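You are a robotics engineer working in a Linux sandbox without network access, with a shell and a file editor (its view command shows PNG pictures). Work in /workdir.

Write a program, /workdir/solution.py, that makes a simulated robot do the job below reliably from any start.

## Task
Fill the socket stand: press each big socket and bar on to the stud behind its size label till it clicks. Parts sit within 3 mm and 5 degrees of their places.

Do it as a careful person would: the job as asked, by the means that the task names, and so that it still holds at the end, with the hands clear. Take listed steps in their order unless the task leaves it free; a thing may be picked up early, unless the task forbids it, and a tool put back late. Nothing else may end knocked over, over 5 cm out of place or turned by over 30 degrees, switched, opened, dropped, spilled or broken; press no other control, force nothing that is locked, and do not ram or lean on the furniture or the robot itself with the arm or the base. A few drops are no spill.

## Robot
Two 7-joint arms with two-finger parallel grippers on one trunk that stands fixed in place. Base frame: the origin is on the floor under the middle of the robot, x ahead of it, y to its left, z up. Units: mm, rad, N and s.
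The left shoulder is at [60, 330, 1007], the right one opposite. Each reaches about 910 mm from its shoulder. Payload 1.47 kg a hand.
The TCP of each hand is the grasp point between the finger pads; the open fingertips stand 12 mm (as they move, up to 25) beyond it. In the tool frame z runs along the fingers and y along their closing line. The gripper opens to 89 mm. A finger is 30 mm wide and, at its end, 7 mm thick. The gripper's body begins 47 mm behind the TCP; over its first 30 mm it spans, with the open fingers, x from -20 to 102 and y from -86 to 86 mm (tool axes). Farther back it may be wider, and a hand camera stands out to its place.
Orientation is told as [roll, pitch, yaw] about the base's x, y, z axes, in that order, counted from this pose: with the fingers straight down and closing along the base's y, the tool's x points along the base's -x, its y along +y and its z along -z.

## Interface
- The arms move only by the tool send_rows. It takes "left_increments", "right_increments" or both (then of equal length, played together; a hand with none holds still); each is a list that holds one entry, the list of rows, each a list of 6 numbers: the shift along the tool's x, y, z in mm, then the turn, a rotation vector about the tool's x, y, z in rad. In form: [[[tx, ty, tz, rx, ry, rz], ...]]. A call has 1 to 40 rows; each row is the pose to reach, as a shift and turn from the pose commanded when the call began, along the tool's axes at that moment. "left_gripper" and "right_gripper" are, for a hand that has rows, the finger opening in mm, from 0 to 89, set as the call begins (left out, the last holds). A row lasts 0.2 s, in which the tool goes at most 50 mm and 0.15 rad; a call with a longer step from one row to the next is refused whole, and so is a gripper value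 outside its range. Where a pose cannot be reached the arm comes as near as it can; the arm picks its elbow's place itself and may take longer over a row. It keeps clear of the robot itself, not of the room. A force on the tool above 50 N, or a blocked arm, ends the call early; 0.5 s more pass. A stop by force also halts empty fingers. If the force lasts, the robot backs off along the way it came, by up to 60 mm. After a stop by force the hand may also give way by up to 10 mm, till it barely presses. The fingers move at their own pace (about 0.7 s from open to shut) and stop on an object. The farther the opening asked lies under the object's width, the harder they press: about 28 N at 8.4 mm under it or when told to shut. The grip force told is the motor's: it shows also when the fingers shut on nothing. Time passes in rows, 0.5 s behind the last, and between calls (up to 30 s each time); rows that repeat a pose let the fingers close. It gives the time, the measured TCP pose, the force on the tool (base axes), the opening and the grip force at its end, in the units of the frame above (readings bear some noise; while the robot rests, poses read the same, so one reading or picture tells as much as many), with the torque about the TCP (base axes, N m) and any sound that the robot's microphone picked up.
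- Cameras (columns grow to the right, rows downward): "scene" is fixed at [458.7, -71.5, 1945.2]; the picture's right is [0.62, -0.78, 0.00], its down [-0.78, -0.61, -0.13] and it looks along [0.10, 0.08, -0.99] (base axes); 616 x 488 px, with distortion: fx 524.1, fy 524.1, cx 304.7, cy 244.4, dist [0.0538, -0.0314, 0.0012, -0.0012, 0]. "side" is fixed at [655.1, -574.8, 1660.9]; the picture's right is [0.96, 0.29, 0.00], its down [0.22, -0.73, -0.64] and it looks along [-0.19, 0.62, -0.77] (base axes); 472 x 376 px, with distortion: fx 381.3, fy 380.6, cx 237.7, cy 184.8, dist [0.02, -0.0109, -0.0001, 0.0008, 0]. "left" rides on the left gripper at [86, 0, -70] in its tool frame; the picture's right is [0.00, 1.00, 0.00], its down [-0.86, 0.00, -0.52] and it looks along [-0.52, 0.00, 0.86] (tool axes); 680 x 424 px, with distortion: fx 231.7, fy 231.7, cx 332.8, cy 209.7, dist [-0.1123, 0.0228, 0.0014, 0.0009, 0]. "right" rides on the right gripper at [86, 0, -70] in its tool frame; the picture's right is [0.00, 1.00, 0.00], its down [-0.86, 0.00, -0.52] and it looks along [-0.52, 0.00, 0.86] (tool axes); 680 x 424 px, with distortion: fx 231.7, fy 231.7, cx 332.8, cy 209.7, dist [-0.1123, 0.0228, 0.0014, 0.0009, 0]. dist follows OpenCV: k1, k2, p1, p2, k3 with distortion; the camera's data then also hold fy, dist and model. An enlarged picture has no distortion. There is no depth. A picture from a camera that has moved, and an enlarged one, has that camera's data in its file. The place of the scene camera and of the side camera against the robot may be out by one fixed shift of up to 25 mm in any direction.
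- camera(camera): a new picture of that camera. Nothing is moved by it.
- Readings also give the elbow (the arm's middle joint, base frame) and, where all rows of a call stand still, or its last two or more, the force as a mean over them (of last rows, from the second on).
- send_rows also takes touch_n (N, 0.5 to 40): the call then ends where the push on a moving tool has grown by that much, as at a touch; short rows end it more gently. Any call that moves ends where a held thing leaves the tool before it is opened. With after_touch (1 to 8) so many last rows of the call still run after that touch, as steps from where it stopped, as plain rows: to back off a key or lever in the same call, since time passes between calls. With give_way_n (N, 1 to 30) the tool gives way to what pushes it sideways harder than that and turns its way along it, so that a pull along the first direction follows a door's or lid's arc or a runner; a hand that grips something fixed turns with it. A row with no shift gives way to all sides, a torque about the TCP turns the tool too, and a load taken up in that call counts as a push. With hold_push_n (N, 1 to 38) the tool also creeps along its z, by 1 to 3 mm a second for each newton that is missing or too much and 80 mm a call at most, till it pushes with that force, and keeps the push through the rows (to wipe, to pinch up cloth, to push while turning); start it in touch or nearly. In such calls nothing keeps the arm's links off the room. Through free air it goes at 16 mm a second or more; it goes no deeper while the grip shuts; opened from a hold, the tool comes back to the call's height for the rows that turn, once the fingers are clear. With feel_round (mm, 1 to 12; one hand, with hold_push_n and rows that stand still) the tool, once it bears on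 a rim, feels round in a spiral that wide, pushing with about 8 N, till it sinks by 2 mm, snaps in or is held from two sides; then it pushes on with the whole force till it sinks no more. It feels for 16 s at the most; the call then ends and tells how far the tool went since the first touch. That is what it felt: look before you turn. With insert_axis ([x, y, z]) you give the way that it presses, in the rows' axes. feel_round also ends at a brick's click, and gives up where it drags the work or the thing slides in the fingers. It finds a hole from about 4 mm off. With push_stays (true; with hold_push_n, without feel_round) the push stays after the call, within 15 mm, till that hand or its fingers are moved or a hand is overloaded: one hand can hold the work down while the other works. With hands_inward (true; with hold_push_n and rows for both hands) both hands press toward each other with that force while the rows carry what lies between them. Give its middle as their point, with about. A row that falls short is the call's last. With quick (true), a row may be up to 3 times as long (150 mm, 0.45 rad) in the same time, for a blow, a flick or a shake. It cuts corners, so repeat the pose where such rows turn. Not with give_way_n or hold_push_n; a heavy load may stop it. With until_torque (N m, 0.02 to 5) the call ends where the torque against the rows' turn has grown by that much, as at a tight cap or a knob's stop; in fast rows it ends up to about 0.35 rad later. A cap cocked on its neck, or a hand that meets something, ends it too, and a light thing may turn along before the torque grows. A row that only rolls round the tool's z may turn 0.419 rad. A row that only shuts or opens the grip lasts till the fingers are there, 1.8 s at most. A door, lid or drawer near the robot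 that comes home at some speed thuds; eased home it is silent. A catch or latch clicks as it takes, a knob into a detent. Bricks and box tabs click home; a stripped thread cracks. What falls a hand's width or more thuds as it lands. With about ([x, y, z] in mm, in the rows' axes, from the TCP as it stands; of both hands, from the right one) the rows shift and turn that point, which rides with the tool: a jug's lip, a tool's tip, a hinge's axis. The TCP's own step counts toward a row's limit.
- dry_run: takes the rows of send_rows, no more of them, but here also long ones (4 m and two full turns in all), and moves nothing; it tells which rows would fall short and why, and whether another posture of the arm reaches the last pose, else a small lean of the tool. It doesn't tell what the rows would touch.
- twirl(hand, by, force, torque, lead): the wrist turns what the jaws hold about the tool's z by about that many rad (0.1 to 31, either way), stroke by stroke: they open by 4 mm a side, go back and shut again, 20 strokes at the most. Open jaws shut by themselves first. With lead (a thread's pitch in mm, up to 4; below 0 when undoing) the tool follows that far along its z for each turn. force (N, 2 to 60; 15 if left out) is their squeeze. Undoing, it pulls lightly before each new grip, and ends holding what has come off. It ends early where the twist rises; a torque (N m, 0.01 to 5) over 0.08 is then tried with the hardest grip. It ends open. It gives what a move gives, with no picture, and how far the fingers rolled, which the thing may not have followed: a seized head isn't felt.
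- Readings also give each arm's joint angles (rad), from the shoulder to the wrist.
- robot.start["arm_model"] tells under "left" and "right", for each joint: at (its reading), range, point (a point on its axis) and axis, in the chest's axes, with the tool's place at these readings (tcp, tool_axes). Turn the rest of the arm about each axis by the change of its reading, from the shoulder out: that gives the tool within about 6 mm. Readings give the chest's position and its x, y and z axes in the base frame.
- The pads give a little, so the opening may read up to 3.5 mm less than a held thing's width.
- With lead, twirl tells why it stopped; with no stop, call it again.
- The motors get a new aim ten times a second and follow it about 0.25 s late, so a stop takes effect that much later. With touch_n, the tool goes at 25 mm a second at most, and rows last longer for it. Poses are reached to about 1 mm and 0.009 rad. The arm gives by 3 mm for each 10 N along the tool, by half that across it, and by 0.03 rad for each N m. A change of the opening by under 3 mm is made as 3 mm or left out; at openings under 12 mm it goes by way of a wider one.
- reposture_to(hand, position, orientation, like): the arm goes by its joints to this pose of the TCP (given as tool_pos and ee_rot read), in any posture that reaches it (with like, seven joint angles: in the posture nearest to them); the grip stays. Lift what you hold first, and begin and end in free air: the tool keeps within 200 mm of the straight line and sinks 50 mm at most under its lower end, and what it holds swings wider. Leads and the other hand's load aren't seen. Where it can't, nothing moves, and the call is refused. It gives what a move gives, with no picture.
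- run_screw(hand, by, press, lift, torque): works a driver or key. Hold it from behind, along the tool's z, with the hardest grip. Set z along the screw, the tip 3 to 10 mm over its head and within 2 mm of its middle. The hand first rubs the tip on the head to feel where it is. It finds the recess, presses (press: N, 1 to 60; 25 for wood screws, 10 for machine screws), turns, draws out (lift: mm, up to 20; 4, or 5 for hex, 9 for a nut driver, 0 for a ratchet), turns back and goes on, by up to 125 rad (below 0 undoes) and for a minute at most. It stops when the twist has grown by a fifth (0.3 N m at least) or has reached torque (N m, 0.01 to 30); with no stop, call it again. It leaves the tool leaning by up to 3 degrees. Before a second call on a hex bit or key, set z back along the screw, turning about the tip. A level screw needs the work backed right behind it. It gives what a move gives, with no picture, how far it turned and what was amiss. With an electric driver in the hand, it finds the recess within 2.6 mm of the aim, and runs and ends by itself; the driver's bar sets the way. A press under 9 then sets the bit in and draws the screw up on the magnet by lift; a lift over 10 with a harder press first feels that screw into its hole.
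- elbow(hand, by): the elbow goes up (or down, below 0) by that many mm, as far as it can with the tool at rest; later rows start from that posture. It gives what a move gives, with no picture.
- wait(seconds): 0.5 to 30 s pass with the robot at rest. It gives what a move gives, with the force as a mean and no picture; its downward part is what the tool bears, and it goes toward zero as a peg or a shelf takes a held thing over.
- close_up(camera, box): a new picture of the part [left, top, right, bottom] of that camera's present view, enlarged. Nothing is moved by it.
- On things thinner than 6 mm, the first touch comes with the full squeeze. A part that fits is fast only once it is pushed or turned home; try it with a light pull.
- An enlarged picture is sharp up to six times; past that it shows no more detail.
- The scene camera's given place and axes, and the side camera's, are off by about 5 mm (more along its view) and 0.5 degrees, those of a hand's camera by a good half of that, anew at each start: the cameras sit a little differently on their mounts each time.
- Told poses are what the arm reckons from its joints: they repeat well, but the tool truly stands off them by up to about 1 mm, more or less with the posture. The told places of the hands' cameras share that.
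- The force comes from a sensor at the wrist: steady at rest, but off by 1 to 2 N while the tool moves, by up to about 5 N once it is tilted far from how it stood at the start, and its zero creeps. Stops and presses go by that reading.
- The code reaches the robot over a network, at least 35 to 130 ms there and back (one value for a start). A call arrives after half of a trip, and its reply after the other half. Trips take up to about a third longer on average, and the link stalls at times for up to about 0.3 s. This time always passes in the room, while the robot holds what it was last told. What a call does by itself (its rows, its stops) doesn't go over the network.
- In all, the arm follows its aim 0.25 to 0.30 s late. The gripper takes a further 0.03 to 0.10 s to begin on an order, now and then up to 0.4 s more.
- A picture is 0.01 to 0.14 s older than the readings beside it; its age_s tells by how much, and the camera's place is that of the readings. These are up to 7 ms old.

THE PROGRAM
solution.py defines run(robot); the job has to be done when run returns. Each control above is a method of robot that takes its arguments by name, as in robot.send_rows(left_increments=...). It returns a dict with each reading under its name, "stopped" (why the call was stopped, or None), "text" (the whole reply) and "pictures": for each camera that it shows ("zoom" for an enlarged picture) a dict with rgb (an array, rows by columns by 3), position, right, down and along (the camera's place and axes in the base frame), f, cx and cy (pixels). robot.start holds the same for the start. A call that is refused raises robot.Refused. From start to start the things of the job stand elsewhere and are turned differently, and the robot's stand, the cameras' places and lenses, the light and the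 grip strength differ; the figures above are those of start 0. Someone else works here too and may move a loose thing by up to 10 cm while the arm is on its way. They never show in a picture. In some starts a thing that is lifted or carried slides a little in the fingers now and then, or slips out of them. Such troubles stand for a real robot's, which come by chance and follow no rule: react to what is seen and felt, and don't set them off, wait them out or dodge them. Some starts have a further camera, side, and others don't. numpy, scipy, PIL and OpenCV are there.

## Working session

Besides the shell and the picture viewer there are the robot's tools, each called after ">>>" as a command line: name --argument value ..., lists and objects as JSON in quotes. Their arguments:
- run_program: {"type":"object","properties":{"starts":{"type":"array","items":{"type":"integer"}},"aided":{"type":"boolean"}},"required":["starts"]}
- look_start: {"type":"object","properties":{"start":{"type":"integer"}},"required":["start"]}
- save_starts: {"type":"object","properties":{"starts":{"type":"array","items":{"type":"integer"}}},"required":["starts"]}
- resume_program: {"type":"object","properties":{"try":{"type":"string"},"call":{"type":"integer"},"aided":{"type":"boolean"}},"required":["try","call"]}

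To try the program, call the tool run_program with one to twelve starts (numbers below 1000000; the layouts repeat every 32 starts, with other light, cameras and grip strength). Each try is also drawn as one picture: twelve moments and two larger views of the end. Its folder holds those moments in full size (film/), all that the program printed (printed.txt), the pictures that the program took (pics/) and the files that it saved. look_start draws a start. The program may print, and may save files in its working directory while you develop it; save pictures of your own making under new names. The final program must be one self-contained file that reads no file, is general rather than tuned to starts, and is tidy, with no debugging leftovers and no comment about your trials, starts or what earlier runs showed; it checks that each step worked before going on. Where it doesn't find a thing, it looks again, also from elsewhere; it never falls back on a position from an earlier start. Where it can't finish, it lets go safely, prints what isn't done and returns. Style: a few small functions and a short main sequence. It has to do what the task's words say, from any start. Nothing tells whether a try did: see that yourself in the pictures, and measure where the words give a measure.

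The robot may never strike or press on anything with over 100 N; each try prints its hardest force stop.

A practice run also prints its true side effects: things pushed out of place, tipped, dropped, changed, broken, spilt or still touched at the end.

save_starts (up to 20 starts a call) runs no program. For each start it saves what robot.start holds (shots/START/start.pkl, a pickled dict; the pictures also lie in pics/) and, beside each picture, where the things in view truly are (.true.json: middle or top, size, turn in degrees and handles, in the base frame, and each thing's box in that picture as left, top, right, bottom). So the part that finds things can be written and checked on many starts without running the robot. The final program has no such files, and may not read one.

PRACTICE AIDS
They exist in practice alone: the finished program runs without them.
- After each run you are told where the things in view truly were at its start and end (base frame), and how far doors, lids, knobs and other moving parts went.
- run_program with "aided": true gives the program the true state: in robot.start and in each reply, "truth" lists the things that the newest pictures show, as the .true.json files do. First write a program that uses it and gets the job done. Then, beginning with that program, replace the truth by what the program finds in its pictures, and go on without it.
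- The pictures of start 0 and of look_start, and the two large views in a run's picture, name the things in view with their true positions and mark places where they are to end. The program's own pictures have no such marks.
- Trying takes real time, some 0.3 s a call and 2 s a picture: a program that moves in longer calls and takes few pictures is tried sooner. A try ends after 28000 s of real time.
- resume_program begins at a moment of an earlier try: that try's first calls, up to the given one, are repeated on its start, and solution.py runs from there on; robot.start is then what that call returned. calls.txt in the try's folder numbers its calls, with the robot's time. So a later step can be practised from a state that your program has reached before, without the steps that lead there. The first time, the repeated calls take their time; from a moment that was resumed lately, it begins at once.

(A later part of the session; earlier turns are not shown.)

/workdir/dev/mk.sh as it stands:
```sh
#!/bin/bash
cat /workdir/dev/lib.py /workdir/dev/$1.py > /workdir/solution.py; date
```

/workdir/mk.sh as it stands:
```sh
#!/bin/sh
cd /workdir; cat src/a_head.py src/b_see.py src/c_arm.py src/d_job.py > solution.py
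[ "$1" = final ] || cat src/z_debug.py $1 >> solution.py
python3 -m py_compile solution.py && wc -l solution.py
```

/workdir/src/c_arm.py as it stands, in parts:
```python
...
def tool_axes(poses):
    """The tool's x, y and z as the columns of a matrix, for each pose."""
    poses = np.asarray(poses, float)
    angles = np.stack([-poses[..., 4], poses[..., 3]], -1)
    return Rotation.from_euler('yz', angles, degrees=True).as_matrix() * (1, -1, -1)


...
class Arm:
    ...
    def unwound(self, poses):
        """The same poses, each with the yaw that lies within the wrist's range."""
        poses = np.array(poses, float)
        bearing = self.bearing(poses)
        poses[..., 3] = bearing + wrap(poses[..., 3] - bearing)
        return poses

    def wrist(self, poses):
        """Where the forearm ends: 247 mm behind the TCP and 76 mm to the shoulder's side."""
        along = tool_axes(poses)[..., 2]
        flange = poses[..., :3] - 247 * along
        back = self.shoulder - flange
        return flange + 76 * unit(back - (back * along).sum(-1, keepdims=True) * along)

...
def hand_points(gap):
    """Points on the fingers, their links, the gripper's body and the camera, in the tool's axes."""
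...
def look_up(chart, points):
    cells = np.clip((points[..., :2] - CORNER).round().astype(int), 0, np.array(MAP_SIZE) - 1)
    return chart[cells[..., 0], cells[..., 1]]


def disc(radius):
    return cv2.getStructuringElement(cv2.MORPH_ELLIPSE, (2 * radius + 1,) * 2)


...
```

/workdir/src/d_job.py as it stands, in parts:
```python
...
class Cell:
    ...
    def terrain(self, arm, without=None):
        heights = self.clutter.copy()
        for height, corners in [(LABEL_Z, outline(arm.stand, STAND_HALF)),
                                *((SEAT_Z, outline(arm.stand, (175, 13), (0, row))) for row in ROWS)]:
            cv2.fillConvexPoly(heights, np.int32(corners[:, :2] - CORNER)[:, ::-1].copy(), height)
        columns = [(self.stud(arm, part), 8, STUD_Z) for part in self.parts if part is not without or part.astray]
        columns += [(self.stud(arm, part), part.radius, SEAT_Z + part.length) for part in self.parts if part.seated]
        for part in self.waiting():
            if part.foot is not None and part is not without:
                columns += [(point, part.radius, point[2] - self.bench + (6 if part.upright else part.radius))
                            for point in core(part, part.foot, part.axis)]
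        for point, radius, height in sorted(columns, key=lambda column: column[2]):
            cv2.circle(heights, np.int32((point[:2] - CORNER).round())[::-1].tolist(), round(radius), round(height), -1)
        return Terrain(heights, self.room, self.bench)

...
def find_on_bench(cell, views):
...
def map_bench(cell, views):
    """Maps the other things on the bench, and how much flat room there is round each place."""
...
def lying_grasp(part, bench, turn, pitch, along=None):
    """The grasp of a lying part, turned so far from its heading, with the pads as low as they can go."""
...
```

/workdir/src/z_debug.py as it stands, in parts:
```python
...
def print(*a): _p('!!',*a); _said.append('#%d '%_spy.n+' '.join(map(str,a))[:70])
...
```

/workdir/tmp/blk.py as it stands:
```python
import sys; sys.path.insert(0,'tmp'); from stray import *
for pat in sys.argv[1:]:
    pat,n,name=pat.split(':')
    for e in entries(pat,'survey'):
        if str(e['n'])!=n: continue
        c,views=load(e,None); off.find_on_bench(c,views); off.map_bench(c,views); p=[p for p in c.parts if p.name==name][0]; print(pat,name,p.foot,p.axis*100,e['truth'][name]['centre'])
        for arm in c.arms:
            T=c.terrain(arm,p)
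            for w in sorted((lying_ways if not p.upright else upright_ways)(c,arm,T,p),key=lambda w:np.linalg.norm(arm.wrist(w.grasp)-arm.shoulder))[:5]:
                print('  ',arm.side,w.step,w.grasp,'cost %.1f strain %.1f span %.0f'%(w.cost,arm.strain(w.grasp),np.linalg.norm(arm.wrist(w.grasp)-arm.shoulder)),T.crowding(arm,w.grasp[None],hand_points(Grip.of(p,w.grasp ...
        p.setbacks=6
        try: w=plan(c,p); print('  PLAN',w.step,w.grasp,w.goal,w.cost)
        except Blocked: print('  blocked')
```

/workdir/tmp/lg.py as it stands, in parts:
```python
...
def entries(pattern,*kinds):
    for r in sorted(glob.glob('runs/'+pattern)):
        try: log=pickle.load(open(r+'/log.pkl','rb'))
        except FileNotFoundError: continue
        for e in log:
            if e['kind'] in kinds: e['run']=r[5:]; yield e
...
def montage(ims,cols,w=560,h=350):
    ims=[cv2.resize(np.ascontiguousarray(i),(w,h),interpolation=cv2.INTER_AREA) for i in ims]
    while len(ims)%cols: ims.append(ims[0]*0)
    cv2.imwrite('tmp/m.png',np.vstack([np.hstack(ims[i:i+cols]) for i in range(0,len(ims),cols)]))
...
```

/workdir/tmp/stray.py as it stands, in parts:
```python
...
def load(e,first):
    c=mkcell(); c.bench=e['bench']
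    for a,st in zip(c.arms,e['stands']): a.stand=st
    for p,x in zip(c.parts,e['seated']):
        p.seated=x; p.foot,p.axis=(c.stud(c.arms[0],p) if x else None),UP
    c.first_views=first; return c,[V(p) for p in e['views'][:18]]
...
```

```bash
cd /workdir; python3 tmp/blk.py "018_start15:1649:13 deep" "018_start15:1649:21 deep"; python3 - <<'EOF'
import sys; sys.path.insert(0,'tmp'); from stray import *
e=[e for e in entries('019_start11','survey') if e['n']==1106][0]
c,views=load(e,None); off.find_on_bench(c,views); off.map_bench(c,views); p=c.parts[8]; arm=c.arms[0]; T=c.terrain(arm,p)
g=np.array([[918.4,280.4,922.3,16.7,60.]]); pts=hand_points(84); ax=tool_axes(g)[0]; h=g[0,:3]+pts@ax.T
print('lowest',h[:,2].min(),pts[h[:,2].argmin()],'wrist',arm.wrist(g),look_up(T.layers[0],h).max(), c.bench)
for pitch in (45,50,55,60):
  for gap in (22,77):
    g=lying_grasp(p,c.bench,90 if gap>50 else 0,pitch)[None]; pts=hand_points(gap+7); h=g[0,:3]+pts@tool_axes(g)[0].T; print(pitch,gap,g,h[:,2].min(),pts[h[:,2].argmin()],arm.wrist(arm.unwound(g)))
EOF
```

```text
018_start15 13 deep [733.2 152.9 910.8] [  8.  -99.7   0. ] [736.0, 114.0, 911.0]
   left lay [715.  112.8 923.1   4.6  60. ] cost inf strain 5.6 span 450 [inf]
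   left lay [723.1 113.4 924.    4.6  45. ] cost inf strain 0.2 span 483 [inf]
   left lay [729.  113.9 923.4   4.6  30. ] cost inf strain 0.0 span 532 [inf]
   left lay [ 729.   113.9  923.4 -175.4  -30. ] cost inf strain inf span 532 [inf]
   left lay [733.6 147.2 927.8 -85.4  60. ] cost inf strain 0.4 span 583 [inf]
   right lay [715.  112.8 923.1   4.6  60. ] cost inf strain 1.3 span 558 [inf]
   right lay [723.1 113.4 924.    4.6  45. ] cost inf strain 0.1 span 591 [inf]
   right lay [729.  113.9 923.4   4.6  30. ] cost inf strain 1.8 span 636 [inf]
   right lay [729.  113.9 923.4 184.6 -30. ] cost inf strain inf span 636 [inf]
   right lay [738.3  88.7 927.8  94.6  60. ] cost inf strain inf span 651 [inf]
  blocked
018_start15 21 deep [965.8   6.5 913.8] [-49.8 -86.7   0. ] [946.0, -28.0, 914.0]
   left lay [932.6 -18.8 923.1 -29.9  60. ] cost inf strain inf span 689 [inf]
   left lay [937.7 -21.7 924.  -29.9  45. ] cost inf strain inf span 720 [inf]
   left lay [941.8 -24.1 923.4 -29.9  30. ] cost inf strain inf span 768 [inf]
   left lay [941.8 -24.1 923.4 150.1 -30. ] cost inf strain inf span 768 [inf]
   left lay [944.8 -25.8 921.4 -29.9  15. ] cost inf strain inf span 828 [inf]
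   right lay [936.4 -44.5 927.6  60.1  60. ] cost inf strain inf span 713 [inf]
   right stand [943.1 -32.9 927.6  60.1  60. ] cost inf strain inf span 721 [inf]
   right lay [932.6 -18.8 923.1 -29.9  60. ] cost inf strain inf span 736 [inf]
   right lay [940.1 -38.1 930.3  60.1  45. ] cost inf strain inf span 741 [inf]
   right lay [937.7 -21.7 924.  -29.9  45. ] cost inf strain inf span 760 [inf]
  blocked
lowest 900.7296189432334 [-15.   42.   17.2] wrist [[671.8 259.2 996.6]] 61 898.975230507469
45 22 [[932.2 308.8 929.7 -73.3  45. ]] 901.4133586641151 [-15.   14.5  25. ] [[ 807.6  462.9 1095.6]]
45 77 [[926.2 282.8 923.2  16.7  45. ]] 900.4410868399837 [-15.   42.   17.2] [[ 703.4  255.1 1051.1]]
50 22 [[931.4 311.6 929.  -73.3  50. ]] 901.4189865916214 [-15.   14.5  25. ] [[ 802.9  477.5 1079.9]]
50 77 [[923.9 282.1 923.1  16.7  50. ]] 900.5351536283024 [-15.   42.   17.2] [[ 691.5  255.2 1032.8]]
55 22 [[930.4 314.6 928.1 -73.3  55. ]] 901.4250425692882 [-15.   14.5  25. ] [[ 798.6  491.1 1063.2]]
55 77 [[921.4 281.3 922.8  16.7  55. ]] 900.6363749693055 [-15.   42.   17.2] [[ 681.   256.5 1014.5]]
60 22 [[929.4 318.  926.9 -73.3  60. ]] 901.4314805074689 [-15.   14.5  25. ] [[ 794.5  503.8 1045.6]]
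60 77 [[918.4 280.4 922.3  16.7  60. ]] 900.7439805074689 [-15.   42.   17.2] [[671.8 259.2 996.7]]
```

```bash
cd /workdir; python3 - <<'EOF'
p='src/d_job.py'; s=open(p).read()
s=s.replace("""        heights = self.clutter.copy()
""","""        \"\"\"All that stands in the way, but for one part. The longer that has waited, the less margin other things get.\"\"\"
        heights = cv2.erode(self.clutter, disc(4 * without.waited if without else 0))
""")
open(p,'w').write(s)
EOF
sed -i 's/p.setbacks=6/p.setbacks=p.waited=5/' tmp/blk.py; python3 tmp/blk.py "018_start15:1649:13 deep" "019_start11:1106:13 deep" | grep -v "cost .* strain"; ./mk.sh
```

```text
018_start15 13 deep [733.2 152.9 910.8] [  8.  -99.7   0. ] [736.0, 114.0, 911.0]
  PLAN lay [733.4 114.3 921.4   4.6  15. ] [577.8 298.2 921.4  40.   15. ] 10.662015112432927
019_start11 13 deep [927.8 323.4 910. ] [ 28.8 -95.8   0. ] [937.0, 286.0, 911.0]
  blocked
1366 solution.py
```

>>> run_program --starts '[2,5,11,12,18,19]' --aided true

```text
start 2: the program ran to its end; ended at 1568 s after 1088 calls; force stops 0; side effects: none; picture: runs/020_start2/film.png
truly, at the start (base frame, mm): socket stand middle [569.0, 73.0, 916.0], turned -99.0 degrees; short ten millimetre socket middle [600.0, 301.0, 911.0], turned 153.0 degrees; short twelve millimetre socket middle [561.0, 427.0, 911.0], turned 1.0 degrees; short thirteen millimetre socket middle [495.0, -257.0, 911.0], turned 59.0 degrees; short fourteen millimetre socket middle [632.0, -175.0, 919.0], turned -127.0 degrees; short fifteen millimetre socket middle [512.0, -153.0, 919.0], turned -108.0 degrees; short seventeen millimetre socket middle [598.0, -221.0, 919.0], turned -83.0 degrees; short nineteen millimetre socket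 middle [506.0, 319.0, 919.0], turned -106.0 degrees; short twenty-two millimetre socket middle [579.0, 365.0, 919.0], turned -112.0 degrees; deep thirteen millimetre socket middle [722.0, -62.0, 938.0], turned -69.0 degrees; deep seventeen millimetre socket middle [673.0, 375.0, 938.0], turned -71.0 degrees; deep nineteen millimetre socket middle [623.0, 427.0, 938.0], turned -118.0 degrees; deep twenty-one millimetre socket middle [655.0, 309.0, 938.0], turned -86.0 degrees; deep twenty-four millimetre socket middle [694.0, 432.0, 938.0], turned -90.0 degrees; short half-inch bar middle [681.0, -251.0, 910.0], turned 115.0 degrees; long half-inch bar middle [741.0, -137.0, 962.0], turned -61.0 degrees
truly, at the end (base frame, mm): socket stand middle [569.0, 73.0, 916.0], turned -99.0 degrees; short ten millimetre socket middle [568.0, 229.0, 939.0], turned -11.0 degrees; short twelve millimetre socket middle [561.0, 186.0, 939.0], turned 170.0 degrees; short thirteen millimetre socket middle [554.0, 142.0, 939.0], turned -98.0 degrees; short fourteen millimetre socket middle [547.0, 99.0, 939.0], turned -100.0 degrees; short fifteen millimetre socket middle [540.0, 56.0, 939.0], turned -99.0 degrees; short seventeen millimetre socket middle [533.0, 12.0, 939.0], turned -10.0 degrees; short nineteen millimetre socket middle [526.0, -31.0, 939.0], turned -9.0 degrees; short twenty-two millimetre socket middle [519.0, -75.0, 939.0], turned 171.0 degrees; deep thirteen millimetre socket middle [634.0, 215.0, 959.0], turned -10.0 degrees; deep seventeen millimetre socket middle [627.0, 165.0, 959.0], turned -99.0 degrees; deep nineteen millimetre socket middle [618.0, 116.0, 959.0], turned 169.0 degrees; deep twenty-one millimetre socket middle [610.0, 67.0, 959.0],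 turned 171.0 degrees; deep twenty-four millimetre socket middle [602.0, 18.0, 959.0], turned 170.0 degrees; short half-inch bar middle [641.0, -3.0, 917.0], turned 171.0 degrees; long half-inch bar middle [587.0, -82.0, 983.0], turned -11.0 degrees
#562 the left arm was stopped: stopped in row 5 (left hand): the held thing | #664 the right arm was stopped: stopped in row 20 (right hand): the held th | B bar 75 | B bar 75 | B bar 75 | B bar 75 | B bar 75 | B bar 75 | B bar 75 | #1087 Not on their studs: ['bar 75'] | VERDICT bar 75 [ 47.  29. -40.] t80 | calls 1088 pics 300 clock 1568 cpu 105 elbow 1194 MB 427

start 5: the program ran to its end; ended at 1261 s after 835 calls; force stops 0; side effects: none; picture: runs/020_start5/film.png
truly, at the start (base frame, mm): socket stand middle [562.0, 18.0, 916.0], turned -89.0 degrees; short ten millimetre socket middle [568.0, 264.0, 919.0], turned -89.0 degrees; short twelve millimetre socket middle [533.0, 312.0, 919.0], turned -83.0 degrees; short thirteen millimetre socket middle [574.0, -292.0, 919.0], turned -81.0 degrees; short fourteen millimetre socket middle [558.0, -231.0, 911.0], turned -80.0 degrees; short fifteen millimetre socket middle [490.0, -221.0, 919.0], turned -87.0 degrees; short seventeen millimetre socket middle [625.0, -262.0, 919.0], turned -79.0 degrees; short nineteen millimetre socket middle [489.0, 246.0, 913.0], turned -9.0 degrees; short twenty-two millimetre socket middle [619.0, 319.0, 919.0], turned -120.0 degrees; deep thirteen millimetre socket middle [697.0, -200.0, 938.0], turned -66.0 degrees; deep seventeen millimetre socket middle [647.0, 256.0, 938.0], turned -93.0 degrees; deep nineteen millimetre socket middle [581.0, 400.0, 913.0], turned -74.0 degrees; deep twenty-one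 millimetre socket middle [669.0, 135.0, 938.0], turned -112.0 degrees; deep twenty-four millimetre socket middle [681.0, 410.0, 938.0], turned -66.0 degrees; short half-inch bar middle [698.0, -327.0, 910.0], turned -31.0 degrees; long half-inch bar middle [714.0, -255.0, 962.0], turned -74.0 degrees
truly, at the end (base frame, mm): socket stand middle [562.0, 18.0, 916.0], turned -89.0 degrees; short ten millimetre socket middle [532.0, 171.0, 939.0], turned -178.0 degrees; short twelve millimetre socket middle [533.0, 127.0, 939.0], turned -179.0 degrees; short thirteen millimetre socket middle [534.0, 83.0, 939.0], turned -87.0 degrees; short fourteen millimetre socket middle [535.0, 39.0, 939.0], turned 2.0 degrees; short fifteen millimetre socket middle [536.0, -5.0, 939.0], turned -88.0 degrees; short seventeen millimetre socket middle [537.0, -49.0, 939.0], turned -88.0 degrees; short nineteen millimetre socket middle [539.0, -93.0, 939.0], turned 94.0 degrees; short twenty-two millimetre socket middle [540.0, -137.0, 939.0], turned -178.0 degrees; deep thirteen millimetre socket middle [600.0, 169.0, 959.0], turned 0.0 degrees; deep seventeen millimetre socket middle [601.0, 119.0, 959.0], turned -91.0 degrees; deep nineteen millimetre socket middle [603.0, 68.0, 959.0], turned 2.0 degrees; deep twenty-one millimetre socket middle [604.0, 19.0, 959.0], turned -90.0 degrees; deep twenty-four millimetre socket middle [605.0, -32.0, 959.0], turned -90.0 degrees; short half-inch bar middle [606.0, -81.0, 958.0], turned 91.0 degrees; long half-inch bar middle [607.0, -131.0, 983.0], turned -88.0 degrees
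#76 10 is gone | #443 the left arm was stopped: stopped in row 13 (left hand): the held thin | #500 17 deep is gone | #671 the right arm was stopped: stopped in row 10 (right hand): the held th | press 17 deep True | #834 Not on their studs: none | VERDICT ALL SEATED | calls 835 pics 183 clock 1261 cpu 71 elbow 1171 MB 396

start 11: the program ran to its end; ended at 890 s after 556 calls; force stops 0; side effects: none; picture: runs/020_start11/film.png
truly, at the start (base frame, mm): socket stand middle [605.0, 13.0, 916.0], turned -94.0 degrees; short ten millimetre socket middle [694.0, 253.0, 919.0], turned -95.0 degrees; short twelve millimetre socket middle [502.0, 343.0, 919.0], turned -129.0 degrees; short thirteen millimetre socket middle [493.0, -204.0, 919.0], turned -72.0 degrees; short fourteen millimetre socket middle [526.0, -250.0, 919.0], turned -96.0 degrees; short fifteen millimetre socket middle [580.0, -256.0, 919.0], turned -133.0 degrees; short seventeen millimetre socket middle [665.0, -215.0, 919.0], turned -116.0 degrees; short nineteen millimetre socket middle [522.0, 256.0, 913.0], turned -159.0 degrees; short twenty-two millimetre socket middle [588.0, 312.0, 919.0], turned -105.0 degrees; deep thirteen millimetre socket middle [739.0, -126.0, 938.0], turned -87.0 degrees; deep seventeen millimetre socket middle [683.0, 343.0, 938.0], turned -52.0 degrees; deep nineteen millimetre socket middle [498.0, 406.0, 938.0], turned -119.0 degrees; deep twenty-one millimetre socket middle [637.0, 238.0, 938.0], turned -85.0 degrees; deep twenty-four millimetre socket middle [627.0, 387.0, 938.0], turned -66.0 degrees; short half-inch bar middle [692.0, -349.0, 937.0], turned -111.0 degrees; long half-inch bar middle [748.0, -185.0, 962.0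], turned -56.0 degrees
truly, at the end (base frame, mm): socket stand middle [605.0, 13.0, 916.0], turned -94.0 degrees; short ten millimetre socket middle [591.0, 168.0, 939.0], turned 176.0 degrees; short twelve millimetre socket middle [587.0, 124.0, 939.0], turned 85.0 degrees; short thirteen millimetre socket middle [584.0, 81.0, 939.0], turned -2.0 degrees; short fourteen millimetre socket middle [581.0, 37.0, 939.0], turned -4.0 degrees; short fifteen millimetre socket middle [578.0, -7.0, 939.0], turned -94.0 degrees; short seventeen millimetre socket middle [575.0, -51.0, 939.0], turned -4.0 degrees; short nineteen millimetre socket middle [571.0, -95.0, 939.0], turned 175.0 degrees; short twenty-two millimetre socket middle [568.0, -139.0, 939.0], turned 174.0 degrees; deep thirteen millimetre socket middle [658.0, 159.0, 958.0], turned -6.0 degrees; deep seventeen millimetre socket middle [654.0, 109.0, 959.0], turned -95.0 degrees; deep nineteen millimetre socket middle [651.0, 59.0, 959.0], turned 177.0 degrees; deep twenty-one millimetre socket middle [647.0, 10.0, 958.0], turned -95.0 degrees; deep twenty-four millimetre socket middle [644.0, -40.0, 959.0], turned 177.0 degrees; short half-inch bar middle [640.0, -90.0, 959.0], turned -4.0 degrees; long half-inch bar middle [636.0, -140.0, 983.0], turned -94.0 degrees
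#157 the right arm was stopped: stopped in row 7 (right hand): the held thi | press bar 75 False | #555 Not on their studs: none | VERDICT bar 75 [ 1. -0.  2.] t0 | calls 556 pics 114 clock 890 cpu 39 elbow 1170 MB 347

start 12: the program ran to its end; ended at 2641 s after 1829 calls; force stops 0; side effects: none; picture: runs/020_start12/film.png
truly, at the start (base frame, mm): socket stand middle [633.0, 70.0, 916.0], turned -90.0 degrees; short ten millimetre socket middle [626.0, 294.0, 911.0], turned 70.0 degrees; short twelve millimetre socket middle [534.0, 377.0, 919.0], turned -100.0 degrees; short thirteen millimetre socket middle [628.0, -268.0, 919.0], turned -87.0 degrees; short fourteen millimetre socket middle [647.0, -142.0, 911.0], turned -175.0 degrees; short fifteen millimetre socket middle [535.0, -123.0, 919.0], turned -94.0 degrees; short seventeen millimetre socket middle [633.0, -200.0, 919.0], turned -143.0 degrees; short nineteen millimetre socket middle [556.0, 309.0, 913.0], turned 38.0 degrees; short twenty-two millimetre socket middle [654.0, 355.0, 919.0], turned -77.0 degrees; deep thirteen millimetre socket middle [807.0, -129.0, 938.0], turned -67.0 degrees; deep seventeen millimetre socket middle [682.0, 302.0, 938.0], turned -54.0 degrees; deep nineteen millimetre socket middle [642.0, 420.0, 938.0], turned -116.0 degrees; deep twenty-one millimetre socket middle [754.0, 328.0, 938.0], turned -71.0 degrees; deep twenty-four millimetre socket middle [739.0, 412.0, 938.0], turned -81.0 degrees; short half-inch bar middle [735.0, -206.0, 937.0], turned -89.0 degrees; long half-inch bar middle [681.0, -230.0, 962.0], turned -106.0 degrees
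truly, at the end (base frame, mm): socket stand middle [633.0, 70.0, 916.0], turned -90.0 degrees; short ten millimetre socket middle [607.0, 224.0, 939.0], turned 179.0 degrees; short twelve millimetre socket middle [607.0, 180.0, 939.0], turned -178.0 degrees; short thirteen millimetre socket middle [607.0, 136.0, 939.0], turned 90.0 degrees; short fourteen millimetre socket middle [637.0, 116.0, 924.0], turned 50.0 degrees; short fifteen millimetre socket middle [607.0, 48.0, 939.0], turned -91.0 degrees; short seventeen millimetre socket middle [607.0, 4.0, 939.0], turned -90.0 degrees; short nineteen millimetre socket middle [607.0, -40.0, 939.0], turned -180.0 degrees; short twenty-two millimetre socket middle [607.0, -84.0, 939.0], turned 179.0 degrees; deep thirteen millimetre socket middle [807.0, -129.0, 938.0], turned -67.0 degrees; deep seventeen millimetre socket middle [675.0, 170.0, 958.0], turned -91.0 degrees; deep nineteen millimetre socket middle [675.0, 120.0, 958.0], turned 178.0 degrees; deep twenty-one millimetre socket middle [675.0, 70.0, 959.0], turned -180.0 degrees; deep twenty-four millimetre socket middle [675.0, 20.0, 958.0], turned -178.0 degrees; short half-inch bar middle [675.0, -30.0, 959.0], turned 0.0 degrees; long half-inch bar middle [675.0, -80.0, 983.0], turned 2.0 degrees
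B 13 deep | B 13 deep | B 13 deep | B 13 deep | B 13 deep | B 13 deep | B 13 deep | #1545 bar 75 is not where it was | #1826 bar 75 is not where it was | #1828 Not on their studs: ['14', '13 deep', 'bar 75'] | VERDICT 14 [ 31.  24. -15.] t98; 13 deep [ 133. -349.  -20.] t0; bar 75 [1. 0. 2.] t0 | calls 1829 pics 565 clock 2641 cpu 207 elbow 1151 MB 623

start 18: the program ran to its end; ended at 1069 s after 687 calls; force stops 0; side effects: none; picture: runs/020_start18/film.png
truly, at the start (base frame, mm): socket stand middle [620.0, 19.0, 916.0], turned -90.0 degrees; short ten millimetre socket middle [582.0, 260.0, 919.0], turned -81.0 degrees; short twelve millimetre socket middle [491.0, 286.0, 919.0], turned -124.0 degrees; short thirteen millimetre socket middle [574.0, -313.0, 919.0], turned -129.0 degrees; short fourteen millimetre socket middle [622.0, -232.0, 919.0], turned -119.0 degrees; short fifteen millimetre socket middle [506.0, -144.0, 911.0], turned 61.0 degrees; short seventeen millimetre socket middle [576.0, -267.0, 919.0], turned -90.0 degrees; short nineteen millimetre socket middle [524.0, 236.0, 919.0], turned -83.0 degrees; short twenty-two millimetre socket middle [594.0, 314.0, 915.0], turned 0.0 degrees; deep thirteen millimetre socket middle [705.0, -206.0, 938.0], turned -95.0 degrees; deep seventeen millimetre socket middle [704.0, 247.0, 938.0], turned -115.0 degrees; deep nineteen millimetre socket middle [614.0, 365.0, 938.0], turned -74.0 degrees; deep twenty-one millimetre socket middle [645.0, 238.0, 938.0], turned -79.0 degrees; deep twenty-four millimetre socket middle [681.0, 364.0, 938.0], turned -91.0 degrees; short half-inch bar middle [657.0, -325.0, 910.0], turned -16.0 degrees; long half-inch bar middle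 [725.0, -271.0, 962.0], turned -72.0 degrees
truly, at the end (base frame, mm): socket stand middle [620.0, 19.0, 916.0], turned -90.0 degrees; short ten millimetre socket middle [593.0, 173.0, 939.0], turned -90.0 degrees; short twelve millimetre socket middle [593.0, 129.0, 939.0], turned -180.0 degrees; short thirteen millimetre socket middle [594.0, 85.0, 939.0], turned 1.0 degrees; short fourteen millimetre socket middle [594.0, 41.0, 939.0], turned 92.0 degrees; short fifteen millimetre socket middle [594.0, -3.0, 939.0], turned -90.0 degrees; short seventeen millimetre socket middle [594.0, -47.0, 939.0], turned 1.0 degrees; short nineteen millimetre socket middle [595.0, -91.0, 939.0], turned -90.0 degrees; short twenty-two millimetre socket middle [595.0, -135.0, 939.0], turned 90.0 degrees; deep thirteen millimetre socket middle [662.0, 170.0, 959.0], turned 0.0 degrees; deep seventeen millimetre socket middle [661.0, 119.0, 959.0], turned -179.0 degrees; deep nineteen millimetre socket middle [662.0, 69.0, 958.0], turned -88.0 degrees; deep twenty-one millimetre socket middle [662.0, 19.0, 958.0], turned -88.0 degrees; deep twenty-four millimetre socket middle [662.0, -30.0, 959.0], turned -180.0 degrees; short half-inch bar middle [663.0, -81.0, 958.0], turned -180.0 degrees; long half-inch bar middle [663.0, -131.0, 983.0], turned -91.0 degrees
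#159 the right arm was stopped: stopped in row 8 (right hand): the held thi | #554 bar 75 is not where it was | #686 Not on their studs: none | VERDICT ALL SEATED | calls 687 pics 145 clock 1069 cpu 49 elbow 1161 MB 359

start 19: the program ran to its end; ended at 1168 s after 742 calls; force stops 0; side effects: none; picture: runs/020_start19/film.png
truly, at the start (base frame, mm): socket stand middle [500.0, 65.0, 916.0], turned -89.0 degrees; short ten millimetre socket middle [584.0, 284.0, 911.0], turned 22.0 degrees; short twelve millimetre socket middle [487.0, 345.0, 919.0], turned -118.0 degrees; short thirteen millimetre socket middle [432.0, -209.0, 919.0], turned -104.0 degrees; short fourteen millimetre socket middle [546.0, -198.0, 919.0], turned -129.0 degrees; short fifteen millimetre socket middle [482.0, -161.0, 919.0], turned -134.0 degrees; short seventeen millimetre socket middle [639.0, -89.0, 919.0], turned -141.0 degrees; short nineteen millimetre socket middle [433.0, 305.0, 919.0], turned -93.0 degrees; short twenty-two millimetre socket middle [550.0, 367.0, 919.0], turned -90.0 degrees; deep thirteen millimetre socket middle [635.0, -160.0, 938.0], turned -117.0 degrees; deep seventeen millimetre socket middle [598.0, 397.0, 938.0], turned -68.0 degrees; deep nineteen millimetre socket middle [483.0, 457.0, 913.0], turned -127.0 degrees; deep twenty-one millimetre socket middle [646.0, 311.0, 938.0], turned -62.0 degrees; deep twenty-four millimetre socket middle [604.0, 474.0, 916.0], turned 136.0 degrees; short half-inch bar middle [543.0, -306.0, 937.0], turned -106.0 degrees; long half-inch bar middle [726.0, -129.0, 962.0], turned -87.0 degrees
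truly, at the end (base frame, mm): socket stand middle [500.0, 65.0, 916.0], turned -89.0 degrees; short ten millimetre socket middle [471.0, 218.0, 939.0], turned 89.0 degrees; short twelve millimetre socket middle [472.0, 174.0, 939.0], turned -89.0 degrees; short thirteen millimetre socket middle [473.0, 130.0, 939.0], turned -89.0 degrees; short fourteen millimetre socket middle [473.0, 86.0, 939.0], turned -88.0 degrees; short fifteen millimetre socket middle [474.0, 42.0, 939.0], turned -180.0 degrees; short seventeen millimetre socket middle [475.0, -2.0, 939.0], turned -88.0 degrees; short nineteen millimetre socket middle [476.0, -46.0, 939.0], turned -179.0 degrees; short twenty-two millimetre socket middle [476.0, -90.0, 939.0], turned -179.0 degrees; deep thirteen millimetre socket middle [539.0, 215.0, 959.0], turned -88.0 degrees; deep seventeen millimetre socket middle [540.0, 165.0, 958.0], turned -89.0 degrees; deep nineteen millimetre socket middle [542.0, 114.0, 959.0], turned -89.0 degrees; deep twenty-one millimetre socket middle [542.0, 65.0, 959.0], turned -90.0 degrees; deep twenty-four millimetre socket middle [543.0, 15.0, 959.0], turned -91.0 degrees; short half-inch bar middle [543.0, -35.0, 958.0], turned -89.0 degrees; long half-inch bar middle [544.0, -85.0, 983.0], turned -89.0 degrees
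#78 12 is gone | #207 the right arm was stopped: stopped in row 5 (right hand): the held thi | #457 the left arm was stopped: stopped in row 7 (left hand): the held thing | press 17 deep True | #741 Not on their studs: none | VERDICT ALL SEATED | calls 742 pics 162 clock 1168 cpu 64 elbow 1187 MB 372
```

```bash
cd /workdir; grep -A32 "^== bar 75" runs/020_start11/dbg.txt | cut -c1-170 | head -34; echo; grep -A32 "^== bar 75" runs/020_start12/dbg.txt | cut -c1-170 | head -40; grep -h "slide" runs/020_*/dbg.txt | awk '{print $(NF-1),$NF}' | tr -d '[]' | sort -k2 -n | head -12 | tr '\n' ';'; grep -h -A1 "slide" runs/020_*/dbg.txt | grep -A1 "slide \[\(-[1-9]\|[1-9]\)" | cut -c1-140
```

```text
== bar 75 #494 t=791 
   seen bar 75 [ 692.  -350.6  899. ]  err [ 0.  -1.6 -0.5] yaw 0.0 tilt 0
   plan right [ 692.  -350.6  963.   -40.    10. ] -> [640.3 -92.1 983.1  66.7  10. ] seat cost 1
   picked #504 gap 16.3 off [ 0.6 -0.5  0.6  0.2  0. ] INHAND [-0.6  1.1  1.4] t1 y0 J[-0.1  0.5  0.1  1.5 -0.2  1.1  0.8]
   slide [0.] 0.72
   stand [-0.6  0.2  0.  -0.1] labels 3 off [0. 0. 0. 0. 0.] INHAND [1.1 0.7 1. ] t0 y-1 J[-0.   0.5  0.5  1.4 -0.1  1.2 -0.7]
      #513 [640.1 -90.9 984.9] F [-0.5 -0.6  3.5] gap 16.3  
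      #514 [640.3 -90.7 984.8] F [-1.1 -0.8  5.9] gap 16.3  
      #515 [640.4 -90.6 984.7] F [-1.7 -0.5  9.4] gap 16.3  
   enter h 1.0 F [-1.7 -0.2 10.1] False TRUE [ 0.4 -1.4  1.5] t1 y-1
      #516 [640.3 -90.5 984.8] F [-1.4 -1.1 11.6] gap 16.3  
      #517 [640.1 -90.4 984.3] F [-1.1 -0.1 14.7] gap 16.3  
      #518 [640.3 -90.1 981.4] F [-0.7 -0.3 14.2] gap 16.3  
   ENGAGED bar 75 True click False pitch 10 depth -2.1 TRUE [ 0.4 -1.4  1.5] t1 y-2
   let go F [3.6 1.8 0.2] [640.2 -90.6 981.6  67.   10.4] J[-0.   0.5  0.5  1.5 -0.1  1.1 -0.7]
   before press TRUE [ 0.4 -1.4  1.5] t0 y-2
      #525 [ 644.2  -81.8 1022. ] F [-0.8 -0.4  5.2] gap 0.0  
      #526 [ 643.1  -81.4 1021.8] F [-0.7 -0.6  7. ] gap 0.0  
      #527 [ 643.4  -81.1 1021.9] F [-0.6 -0.5  1.9] gap 0.0 stopped in row 4 (right hand): the held thing left the tool; the commanded pose is now the measured one 
   PRESSED bar 75 0.5848447745364638 click False TRUE [ 0.4 -1.4  1.5] t0 y0
== bar 125 #529 t=850 
   seen bar 125 [ 748.1 -187.4  899. ]  err [ 0.1 -2.4 -0.5] yaw -1.0 tilt 0
   plan right [ 748.1 -187.4 1013.    20.    20. ] -> [ 636.5 -142.  1033.1  -17.3   20. ] seat cost 2
   picked #539 gap 16.3 off [-0.1  0.1  0.1 -0.4  0.1] INHAND [0.2 1.6 1.4] t0 y1 J[-0.   0.6  0.3  1.3 -0.1  1.  -0.1]
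   slide [0.] 0.92
   stand [ 0.1 -0.5 -0.   0. ] labels 1 off [ 0.7  0.3  0.3  0.1 -0. ] INHAND [-0.7  1.6  0.2] t1 y1 J[ 0.2  0.2  0.2  1.6 -0.3  1.1  0.8]
      #545 [ 636.5 -141.5 1034.6] F [-0.5  0.3  3.7] gap 16.3  
      #546 [ 636.8 -141.3 1034.6] F [-0.9 -0.2  6.1] gap 16.3  
      #547 [ 637.1 -141.2 1034.4] F [-1.1 -0.7  9.3] gap 16.3  
   enter h 1.2 F [-0.8 -0.1 10.3] False TRUE [2.2 0.4 1.5] t1 y0
      #548 [ 636.8 -141.4 1034.3] F [-0.8 -0.4 11.3] gap 16.3  
      #549 [ 636.8 -141.2 1034.2] F [-0.3 -0.8 14.5] gap 16.3  
      #550 [ 636.5 -140.7 1031.5] F [-1.7 -0.6 13.9] gap 16.3  snap

== bar 75 #684 t=1064 
   seen bar 75 [ 735.1 -204.4  899.8]  err [0.1 1.6 0.3] yaw 1.0 tilt 0
   plan right [ 735.1 -204.4  963.8   -5.    10. ] -> [675.5 -28.6 984.4  83.1  10. ] seat cost 3
   picked #695 gap 16.5 off [ 0.5 -0.2 -0.  -0.   0.5] INHAND [ 0.2 -0.3  0.1] t0 y0 J[ 0.3  0.6 -0.1  1.2  0.   1.1  0.3]
      #697 [ 729.4 -100.   991.1] F [-1.3  0.7 -0.9] gap 0.0 stopped in row 14 (right hand): the held thing left the tool; the commanded pose is now the measured one 
!! the right arm was stopped: stopped in row 14 (right hand): the held thing left the tool; the commanded pose is now the measured one
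   stand [-0.3 -0.   0.   0. ] labels 6 off [0. 0. 0. 0. 0.] False J[ 0.3 -0.3 -0.5  1.9 -0.1  1.2 -0.2]
   stand [ 0.1 -0.  -0.  -0. ] labels 7 off [0. 0. 0. 0. 0.] False J[ 0.1 -0.3 -0.4  1.9 -0.   1.1 -0.2]
survey #786 t=1200: 10(L); 13(L); 14?; 13 deep; bar 75; bar 125;
   SURVEY MISS 14 [636.0, 118.0, 924.0] 99
== bar 75 #786 t=1200 
   seen bar 75 [ 741.1 -137.5  899.8]  err [0.1 1.5 0.3] yaw 1.0 tilt 0
   plan right [ 741.1 -137.5  963.8   45.    20. ] -> [675.3 -28.6 984.4  74.1  20. ] seat cost 3
   picked #795 gap 16.5 off [ 0.1  0.4 -0.   0.1  0.3] INHAND [-0.3 -0.4  0.1] t0 y-1 J[ 0.1  0.6  0.1  1.3  0.1  0.9 -0.6]
   slide [15.] 0.12
      #799 [ 677.9  -32.3 1042.2] F [-1.8  0.6  0.4] gap 0.0 stopped in row 3 (right hand): the held thing left the tool; the commanded pose is now the measured one 
!! the right arm was stopped: stopped in row 3 (right hand): the held thing left the tool; the commanded pose is now the measured one
   stand [-0. -0. -0. -0.] labels 5 off [0. 0. 0. 0. 0.] False J[ 0.4 -0.3 -0.6  1.9 -0.1  1.2 -0.2]
   elbow -> J[ 0.5  0.1 -0.7  1.6  0.2  1.  -0.3]
   stand [-0.   0.1 -0.  -0. ] labels 7 off [0. 0. 0. 0. 0.] False J[ 0.1 -0.3 -0.3  1.9 -0.   1.1 -0.2]
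survey #897 t=1343: 10(L); 13(L); 14?; 13 deep; bar 75?; bar 125;
   SURVEY MISS 14 [636.0, 118.0, 924.0] 99
   SURVEY MISS bar 75 [675.0, -30.0, 959.0] 0
== bar 125 #897 t=1343 
   seen bar 125 [ 680.6 -228.6  899.8]  err [-0.4  1.4  0.3] yaw 1.0 tilt 0
   plan right [ 680.6 -228.6 1013.8    5.    10. ] -> [ 675.3  -78.6 1034.4   20.1   10. ] seat cost 1
   picked #905 gap 16.5 off [ 0.1 -0.5  0.6 -0.  -0.1] INHAND [0.3 0.1 0.1] t0 y-1 J[ 0.3  0.4 -0.2  1.4  0.1  1.1  0. ]
   slide [0.5] 0.29
   stand [ 0.1 -0.4  0.   0. ] labels 3 off [ 0.4 -0.7  0.3 -0.  -0.2] INHAND [ -5.8  -8.2 -28.6] t8 y19 J[ 0.5  0.6 -0.1  1.   0.1  1.4  0. ]
      #911 [ 675.8  -78.6 1064.4] F [-0.7 -0.8  2.9] gap 13.6  
      #912 [ 675.7  -78.8 1064.4] F [-1.  -0.5  5.3] gap 13.6  
      #913 [ 675.6  -78.3 1064.3] F [-1.3 -0.5  8.1] gap 13.6  
      #914 [ 675.7  -78.  1064.4] F [-1.4 -0.4 10.2] gap 13.6  
      #915 [ 676.2  -77.1 1064.2] F [-1.3  0.  13.1] gap 13.6  
      #916 [ 676.2  -76.6 1064. ] F [-1.4  0.6 15.1] gap 13.6  
   enter h 28.5 F [0.  1.5 9.2] False TRUE [-4.2 -7.   0.5] t10 y20
      #919 [ 677.8  -77.8 1064. ] F [-1.5  0.1  2.7] gap 13.6  
      #920 [ 677.9  -78.  1064.1] F [-1.8  0.2  5.5] gap 13.6  
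      #921 [ 677.9  -78.1 1064.1] F [-1.7  0.   7.6] gap 13.6  
      #922 [ 677.9  -78.2 1064.1] F [-1.6  0.2 10.9] gap 13.6  
15. 0.12;0.5 0.29;0. 0.46;0.5 0.48;0. 0.50;0. 0.51;-1. 0.52;0. 0.53;0. 0.53;0. 0.53;0. 0.54;0. 0.58;   slide [1.] 0.68
   stand [-0.7 -0.2 -0.   0.3] labels 2 off [-0.5 -0.  -0.2 -0.1 -0.2] INHAND [ 0.2 -0.8  2.3] t0 y-2 J[ 0.2  0.5  0.3  1.2 -0.1  1.3 -0.5]
--
   slide [-1.] 0.52
   stand [-0.2  0.   0.  -0. ] labels 2 off [ 0.1 -0.2 -0.1  0.1  0.1] INHAND [-0.7 -0.2  0.6] t0 y4 J[ 0.4  0.6  0.2  1.1  0.2  1.2 -0.8]
--
   slide [15.] 0.12
      #799 [ 677.9  -32.3 1042.2] F [-1.8  0.6  0.4] gap 0.0 stopped in row 3 (right hand): the held thing left the tool; the commanded pose
--
   slide [3.] 0.78
   stand [-0.1 -0.1  0.   0.2] labels 2 off [-0.5  0.3  0.1 -0.1 -0. ] INHAND [ 0.4  0.8 -2.6] t0 y0 J[ 0.6  0.3 -0.1  1.5  0.   1.3  0.1]
--
   slide [2.] 0.86
   stand [-0.3  0.2 -0.  -0. ] labels 4 off [0. 0. 0. 0. 0.] INHAND [ 1.1 -0.3 -0.5] t1 y-3 J[-0.   0.2  0.5  1.8 -0.1  1.2 -0.6]
```

```bash
cd /workdir; grep -n "gap 0.0 stopped\|^survey\|!!\|BLOCKED" runs/020_start12/dbg.txt | cut -c1-150 | head -30; grep -B6 "gap 0.0 stopped" runs/020_start12/dbg.txt runs/020_start2/dbg.txt | grep "plan\|gap 0.0" | cut -c1-150
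```

```text
2:survey #70 t=104: 10(L); 12; 13; 14(L); 15; 17; 19(L); 22; 13 deep; 17 deep; 19 deep; 21 deep; 24 deep; bar 75; bar 125;
23:!! 13 is gone
26:survey #145 t=217: 10(L); 13; 14(L); 15; 17; 19(L); 22; 13 deep; 17 deep; 19 deep; 21 deep; 24 deep; bar 75; bar 125;
32:      #159 [ 724.5 -269.6 1062.5] F [-0.2  0.1 -0.5] gap 0.0 stopped in row 8 (right hand): the held thing left the tool; the commanded pose is now
33:!! the right arm was stopped: stopped in row 8 (right hand): the held thing left the tool; the commanded pose is now the measured one
36:survey #205 t=305: 10(L); 13(L); 14(L); 15; 17; 19(L); 22; 13 deep; 17 deep; 19 deep; 21 deep; 24 deep; bar 75; bar 125;
87:      #290 [612.3 302.1 981.1] F [-0.4 -0.6 -0.8] gap 0.0 stopped in row 5 (left hand): the held thing left the tool; the commanded pose is now the
88:!! the left arm was stopped: stopped in row 5 (left hand): the held thing left the tool; the commanded pose is now the measured one
91:survey #337 t=511: 10(L); 13(L); 14(L); 19(L); 13 deep; 17 deep; 19 deep; 21 deep; 24 deep; bar 75; bar 125;
101:      #359 [598.6 511.5 971.4] F [ 0.9 -0.5  0.2] gap 0.0 stopped in row 9 (left hand): the held thing left the tool; the commanded pose is now th
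102:!! the left arm was stopped: stopped in row 9 (left hand): the held thing left the tool; the commanded pose is now the measured one
105:survey #407 t=621: 10(L); 13(L); 14(L); 19(L); 13 deep; 17 deep; 19 deep; 21 deep; 24 deep; bar 75; bar 125;
120:      #447 [607.4  92.8 995.2] F [-0.9  0.8  0. ] gap 0.0 stopped in row 7 (right hand): the held thing left the tool; the commanded pose is now t
121:!! the right arm was stopped: stopped in row 7 (right hand): the held thing left the tool; the commanded pose is now the measured one
124:survey #535 t=821: 10(L); 13(L); 14?; 19(L); 13 deep; 17 deep; 19 deep; 21 deep; 24 deep; bar 75; bar 125;
151:   BLOCKED 13 deep
220:      #697 [ 729.4 -100.   991.1] F [-1.3  0.7 -0.9] gap 0.0 stopped in row 14 (right hand): the held thing left the tool; the commanded pose is n
221:!! the right arm was stopped: stopped in row 14 (right hand): the held thing left the tool; the commanded pose is now the measured one
224:survey #786 t=1200: 10(L); 13(L); 14?; 13 deep; bar 75; bar 125;
231:      #799 [ 677.9  -32.3 1042.2] F [-1.8  0.6  0.4] gap 0.0 stopped in row 3 (right hand): the held thing left the tool; the commanded pose is no
232:!! the right arm was stopped: stopped in row 3 (right hand): the held thing left the tool; the commanded pose is now the measured one
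236:survey #897 t=1343: 10(L); 13(L); 14?; 13 deep; bar 75?; bar 125;
315:!! bar 125 does not go on its stud
319:survey #1080 t=1595: 10(L); 13(L); 14?; 13 deep; bar 75?; bar 125(L);
412:   BLOCKED 13 deep
415:   BLOCKED 13 deep
418:   BLOCKED 13 deep
421:   BLOCKED 13 deep
424:   BLOCKED 13 deep
427:   BLOCKED 13 deep
runs/020_start12/dbg.txt-   plan right [ 724.9 -268.4  938.8   75.    20. ] -> [607.3 137.3 959.5  67.5  20. ] seat cost 4
runs/020_start12/dbg.txt:      #159 [ 724.5 -269.6 1062.5] F [-0.2  0.1 -0.5] gap 0.0 stopped in row 8 (right hand): the held thing left the tool; the
runs/020_start12/dbg.txt-   plan left [621.7 287.8 930.3  70.6  15. ] -> [598.8 493.2 930.3  80.   15. ] lay cost 8
runs/020_start12/dbg.txt:      #290 [612.3 302.1 981.1] F [-0.4 -0.6 -0.8] gap 0.0 stopped in row 5 (left hand): the held thing left the tool; the com
runs/020_start12/dbg.txt-   plan left [600.5 510.9 931.4  80.5 -30. ] -> [584.2 513.2 928.8 -40.   60. ] stand cost 0
runs/020_start12/dbg.txt:      #359 [598.6 511.5 971.4] F [ 0.9 -0.5  0.2] gap 0.0 stopped in row 9 (left hand): the held thing left the tool; the com
runs/020_start12/dbg.txt-   plan right [ 599.1 -199.   938.8   30.    10. ] -> [607.3  93.2 959.4  51.6  10. ] seat cost 2
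runs/020_start12/dbg.txt:      #447 [607.4  92.8 995.2] F [-0.9  0.8  0. ] gap 0.0 stopped in row 7 (right hand): the held thing left the tool; the co
runs/020_start12/dbg.txt-   plan right [ 735.1 -204.4  963.8   -5.    10. ] -> [675.5 -28.6 984.4  83.1  10. ] seat cost 3
runs/020_start12/dbg.txt:      #697 [ 729.4 -100.   991.1] F [-1.3  0.7 -0.9] gap 0.0 stopped in row 14 (right hand): the held thing left the tool; th
runs/020_start12/dbg.txt-   plan right [ 741.1 -137.5  963.8   45.    20. ] -> [675.3 -28.6 984.4  74.1  20. ] seat cost 3
runs/020_start12/dbg.txt:      #799 [ 677.9  -32.3 1042.2] F [-1.8  0.6  0.4] gap 0.0 stopped in row 3 (right hand): the held thing left the tool; the
runs/020_start2/dbg.txt-   plan left [506.6 319.2 937.8  10.    0. ] -> [526.8 -30.2 958.2 -73.5   0. ] seat cost 0
runs/020_start2/dbg.txt:      #161 [509.5 262.6 978.5] F [-0.7  0.2  0.7] gap 0.0 stopped in row 7 (left hand): the held thing left the tool; the comm
runs/020_start2/dbg.txt-   plan left [507.3 311.2 937.8  -5.    0. ] -> [526.9 -30.2 958.1 -77.    0. ] seat cost 0
runs/020_start2/dbg.txt:      #223 [503.2 190.5 976.3] F [-0.5 -0.1  0.6] gap 0.0 stopped in row 10 (left hand): the held thing left the tool; the com
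runs/020_start2/dbg.txt-   plan left [693.6 433.2 976.8  30.   10. ] -> [603.3  18.2 997.  -69.5  10. ] seat cost 1
runs/020_start2/dbg.txt:      #562 [ 703.2  404.8 1004.8] F [-0.9  0.4  0.6] gap 0.0 stopped in row 5 (left hand): the held thing left the tool; the c
runs/020_start2/dbg.txt-   plan right [ 660.  -259.2  962.8  -15.     0. ] -> [595.6 -33.8 982.4  53.1   0. ] seat cost 0
runs/020_start2/dbg.txt:      #664 [ 595.4  -33.3 1017.9] F [0.4 0.9 0.1] gap 0.0 stopped in row 20 (right hand): the held thing left the tool; the co
```

```bash
cd /workdir; sed -n 146,152p runs/020_start12/dbg.txt | cut -c1-330; python3 tmp/blk.py "020_start12:70:13 deep" ; python3 - <<'EOF'
import sys; sys.path.insert(0,'tmp'); from stray import *
e=[e for e in entries('020_start12','survey') if e['n']==70][0]
c,views=load(e,None); off.find_on_bench(c,views); off.map_bench(c,views); p=c.parts[8]
h=np.clip(c.terrain(c.arms[0]).heights*2.,0,255).astype(np.uint8)[::-1,::-1]
vs=sorted(views,key=lambda v:np.linalg.norm(v.eye[:2]-p.foot[:2]))[:3]
montage([np.dstack([h]*3)[:600,400:1360]]+[v.rgb[...,::-1] for v in vs],2,680,424)
EOF
```

```text
      #576 [606.2 -39.2 957.5] F [ 2.6 -0.4  8.7] gap 26.1  snap
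   ENGAGED 19 True click True pitch 10 depth -0.4 TRUE [0.2 0.7 0. ] t0 y0
   let go F [ 6.6 -3.9  0. ] [606.2 -39.2 957.5 -76.6  10.4] J[ 0.4  0.6  0.2  1.3 -0.   1.1 -0.8]
== 13 deep #579 t=900 
   seen 13 deep [ 806.7 -127.3  899.8]  err [-0.3  1.7  0.3] yaw 1.0 tilt 0
   BLOCKED 13 deep
== 17 deep #583 t=909 
020_start12 13 deep [ 807.3 -127.2  899.8] [  0.   0. 100.] [807.0, -129.0, 938.0]
   right stand [ 807.3 -127.2  977.8   15.    30. ] cost 14.1 strain 0.1 span 603 [0.]
   right seat [ 807.3 -127.2  977.8   15.    30. ] cost inf strain 0.1 span 603 [0.]
   right seat [ 807.3 -127.2  977.8   15.    30. ] cost inf strain 0.1 span 603 [0.]
   right seat [ 807.3 -127.2  977.8   15.    30. ] cost inf strain 0.1 span 603 [0.]
   right seat [ 807.3 -127.2  977.8   15.    30. ] cost inf strain 0.1 span 603 [0.]
  PLAN stand [ 807.3 -127.2  977.8   15.    30. ] [540.  -60.  977.8  20.   30. ] 14.051234998371562
```

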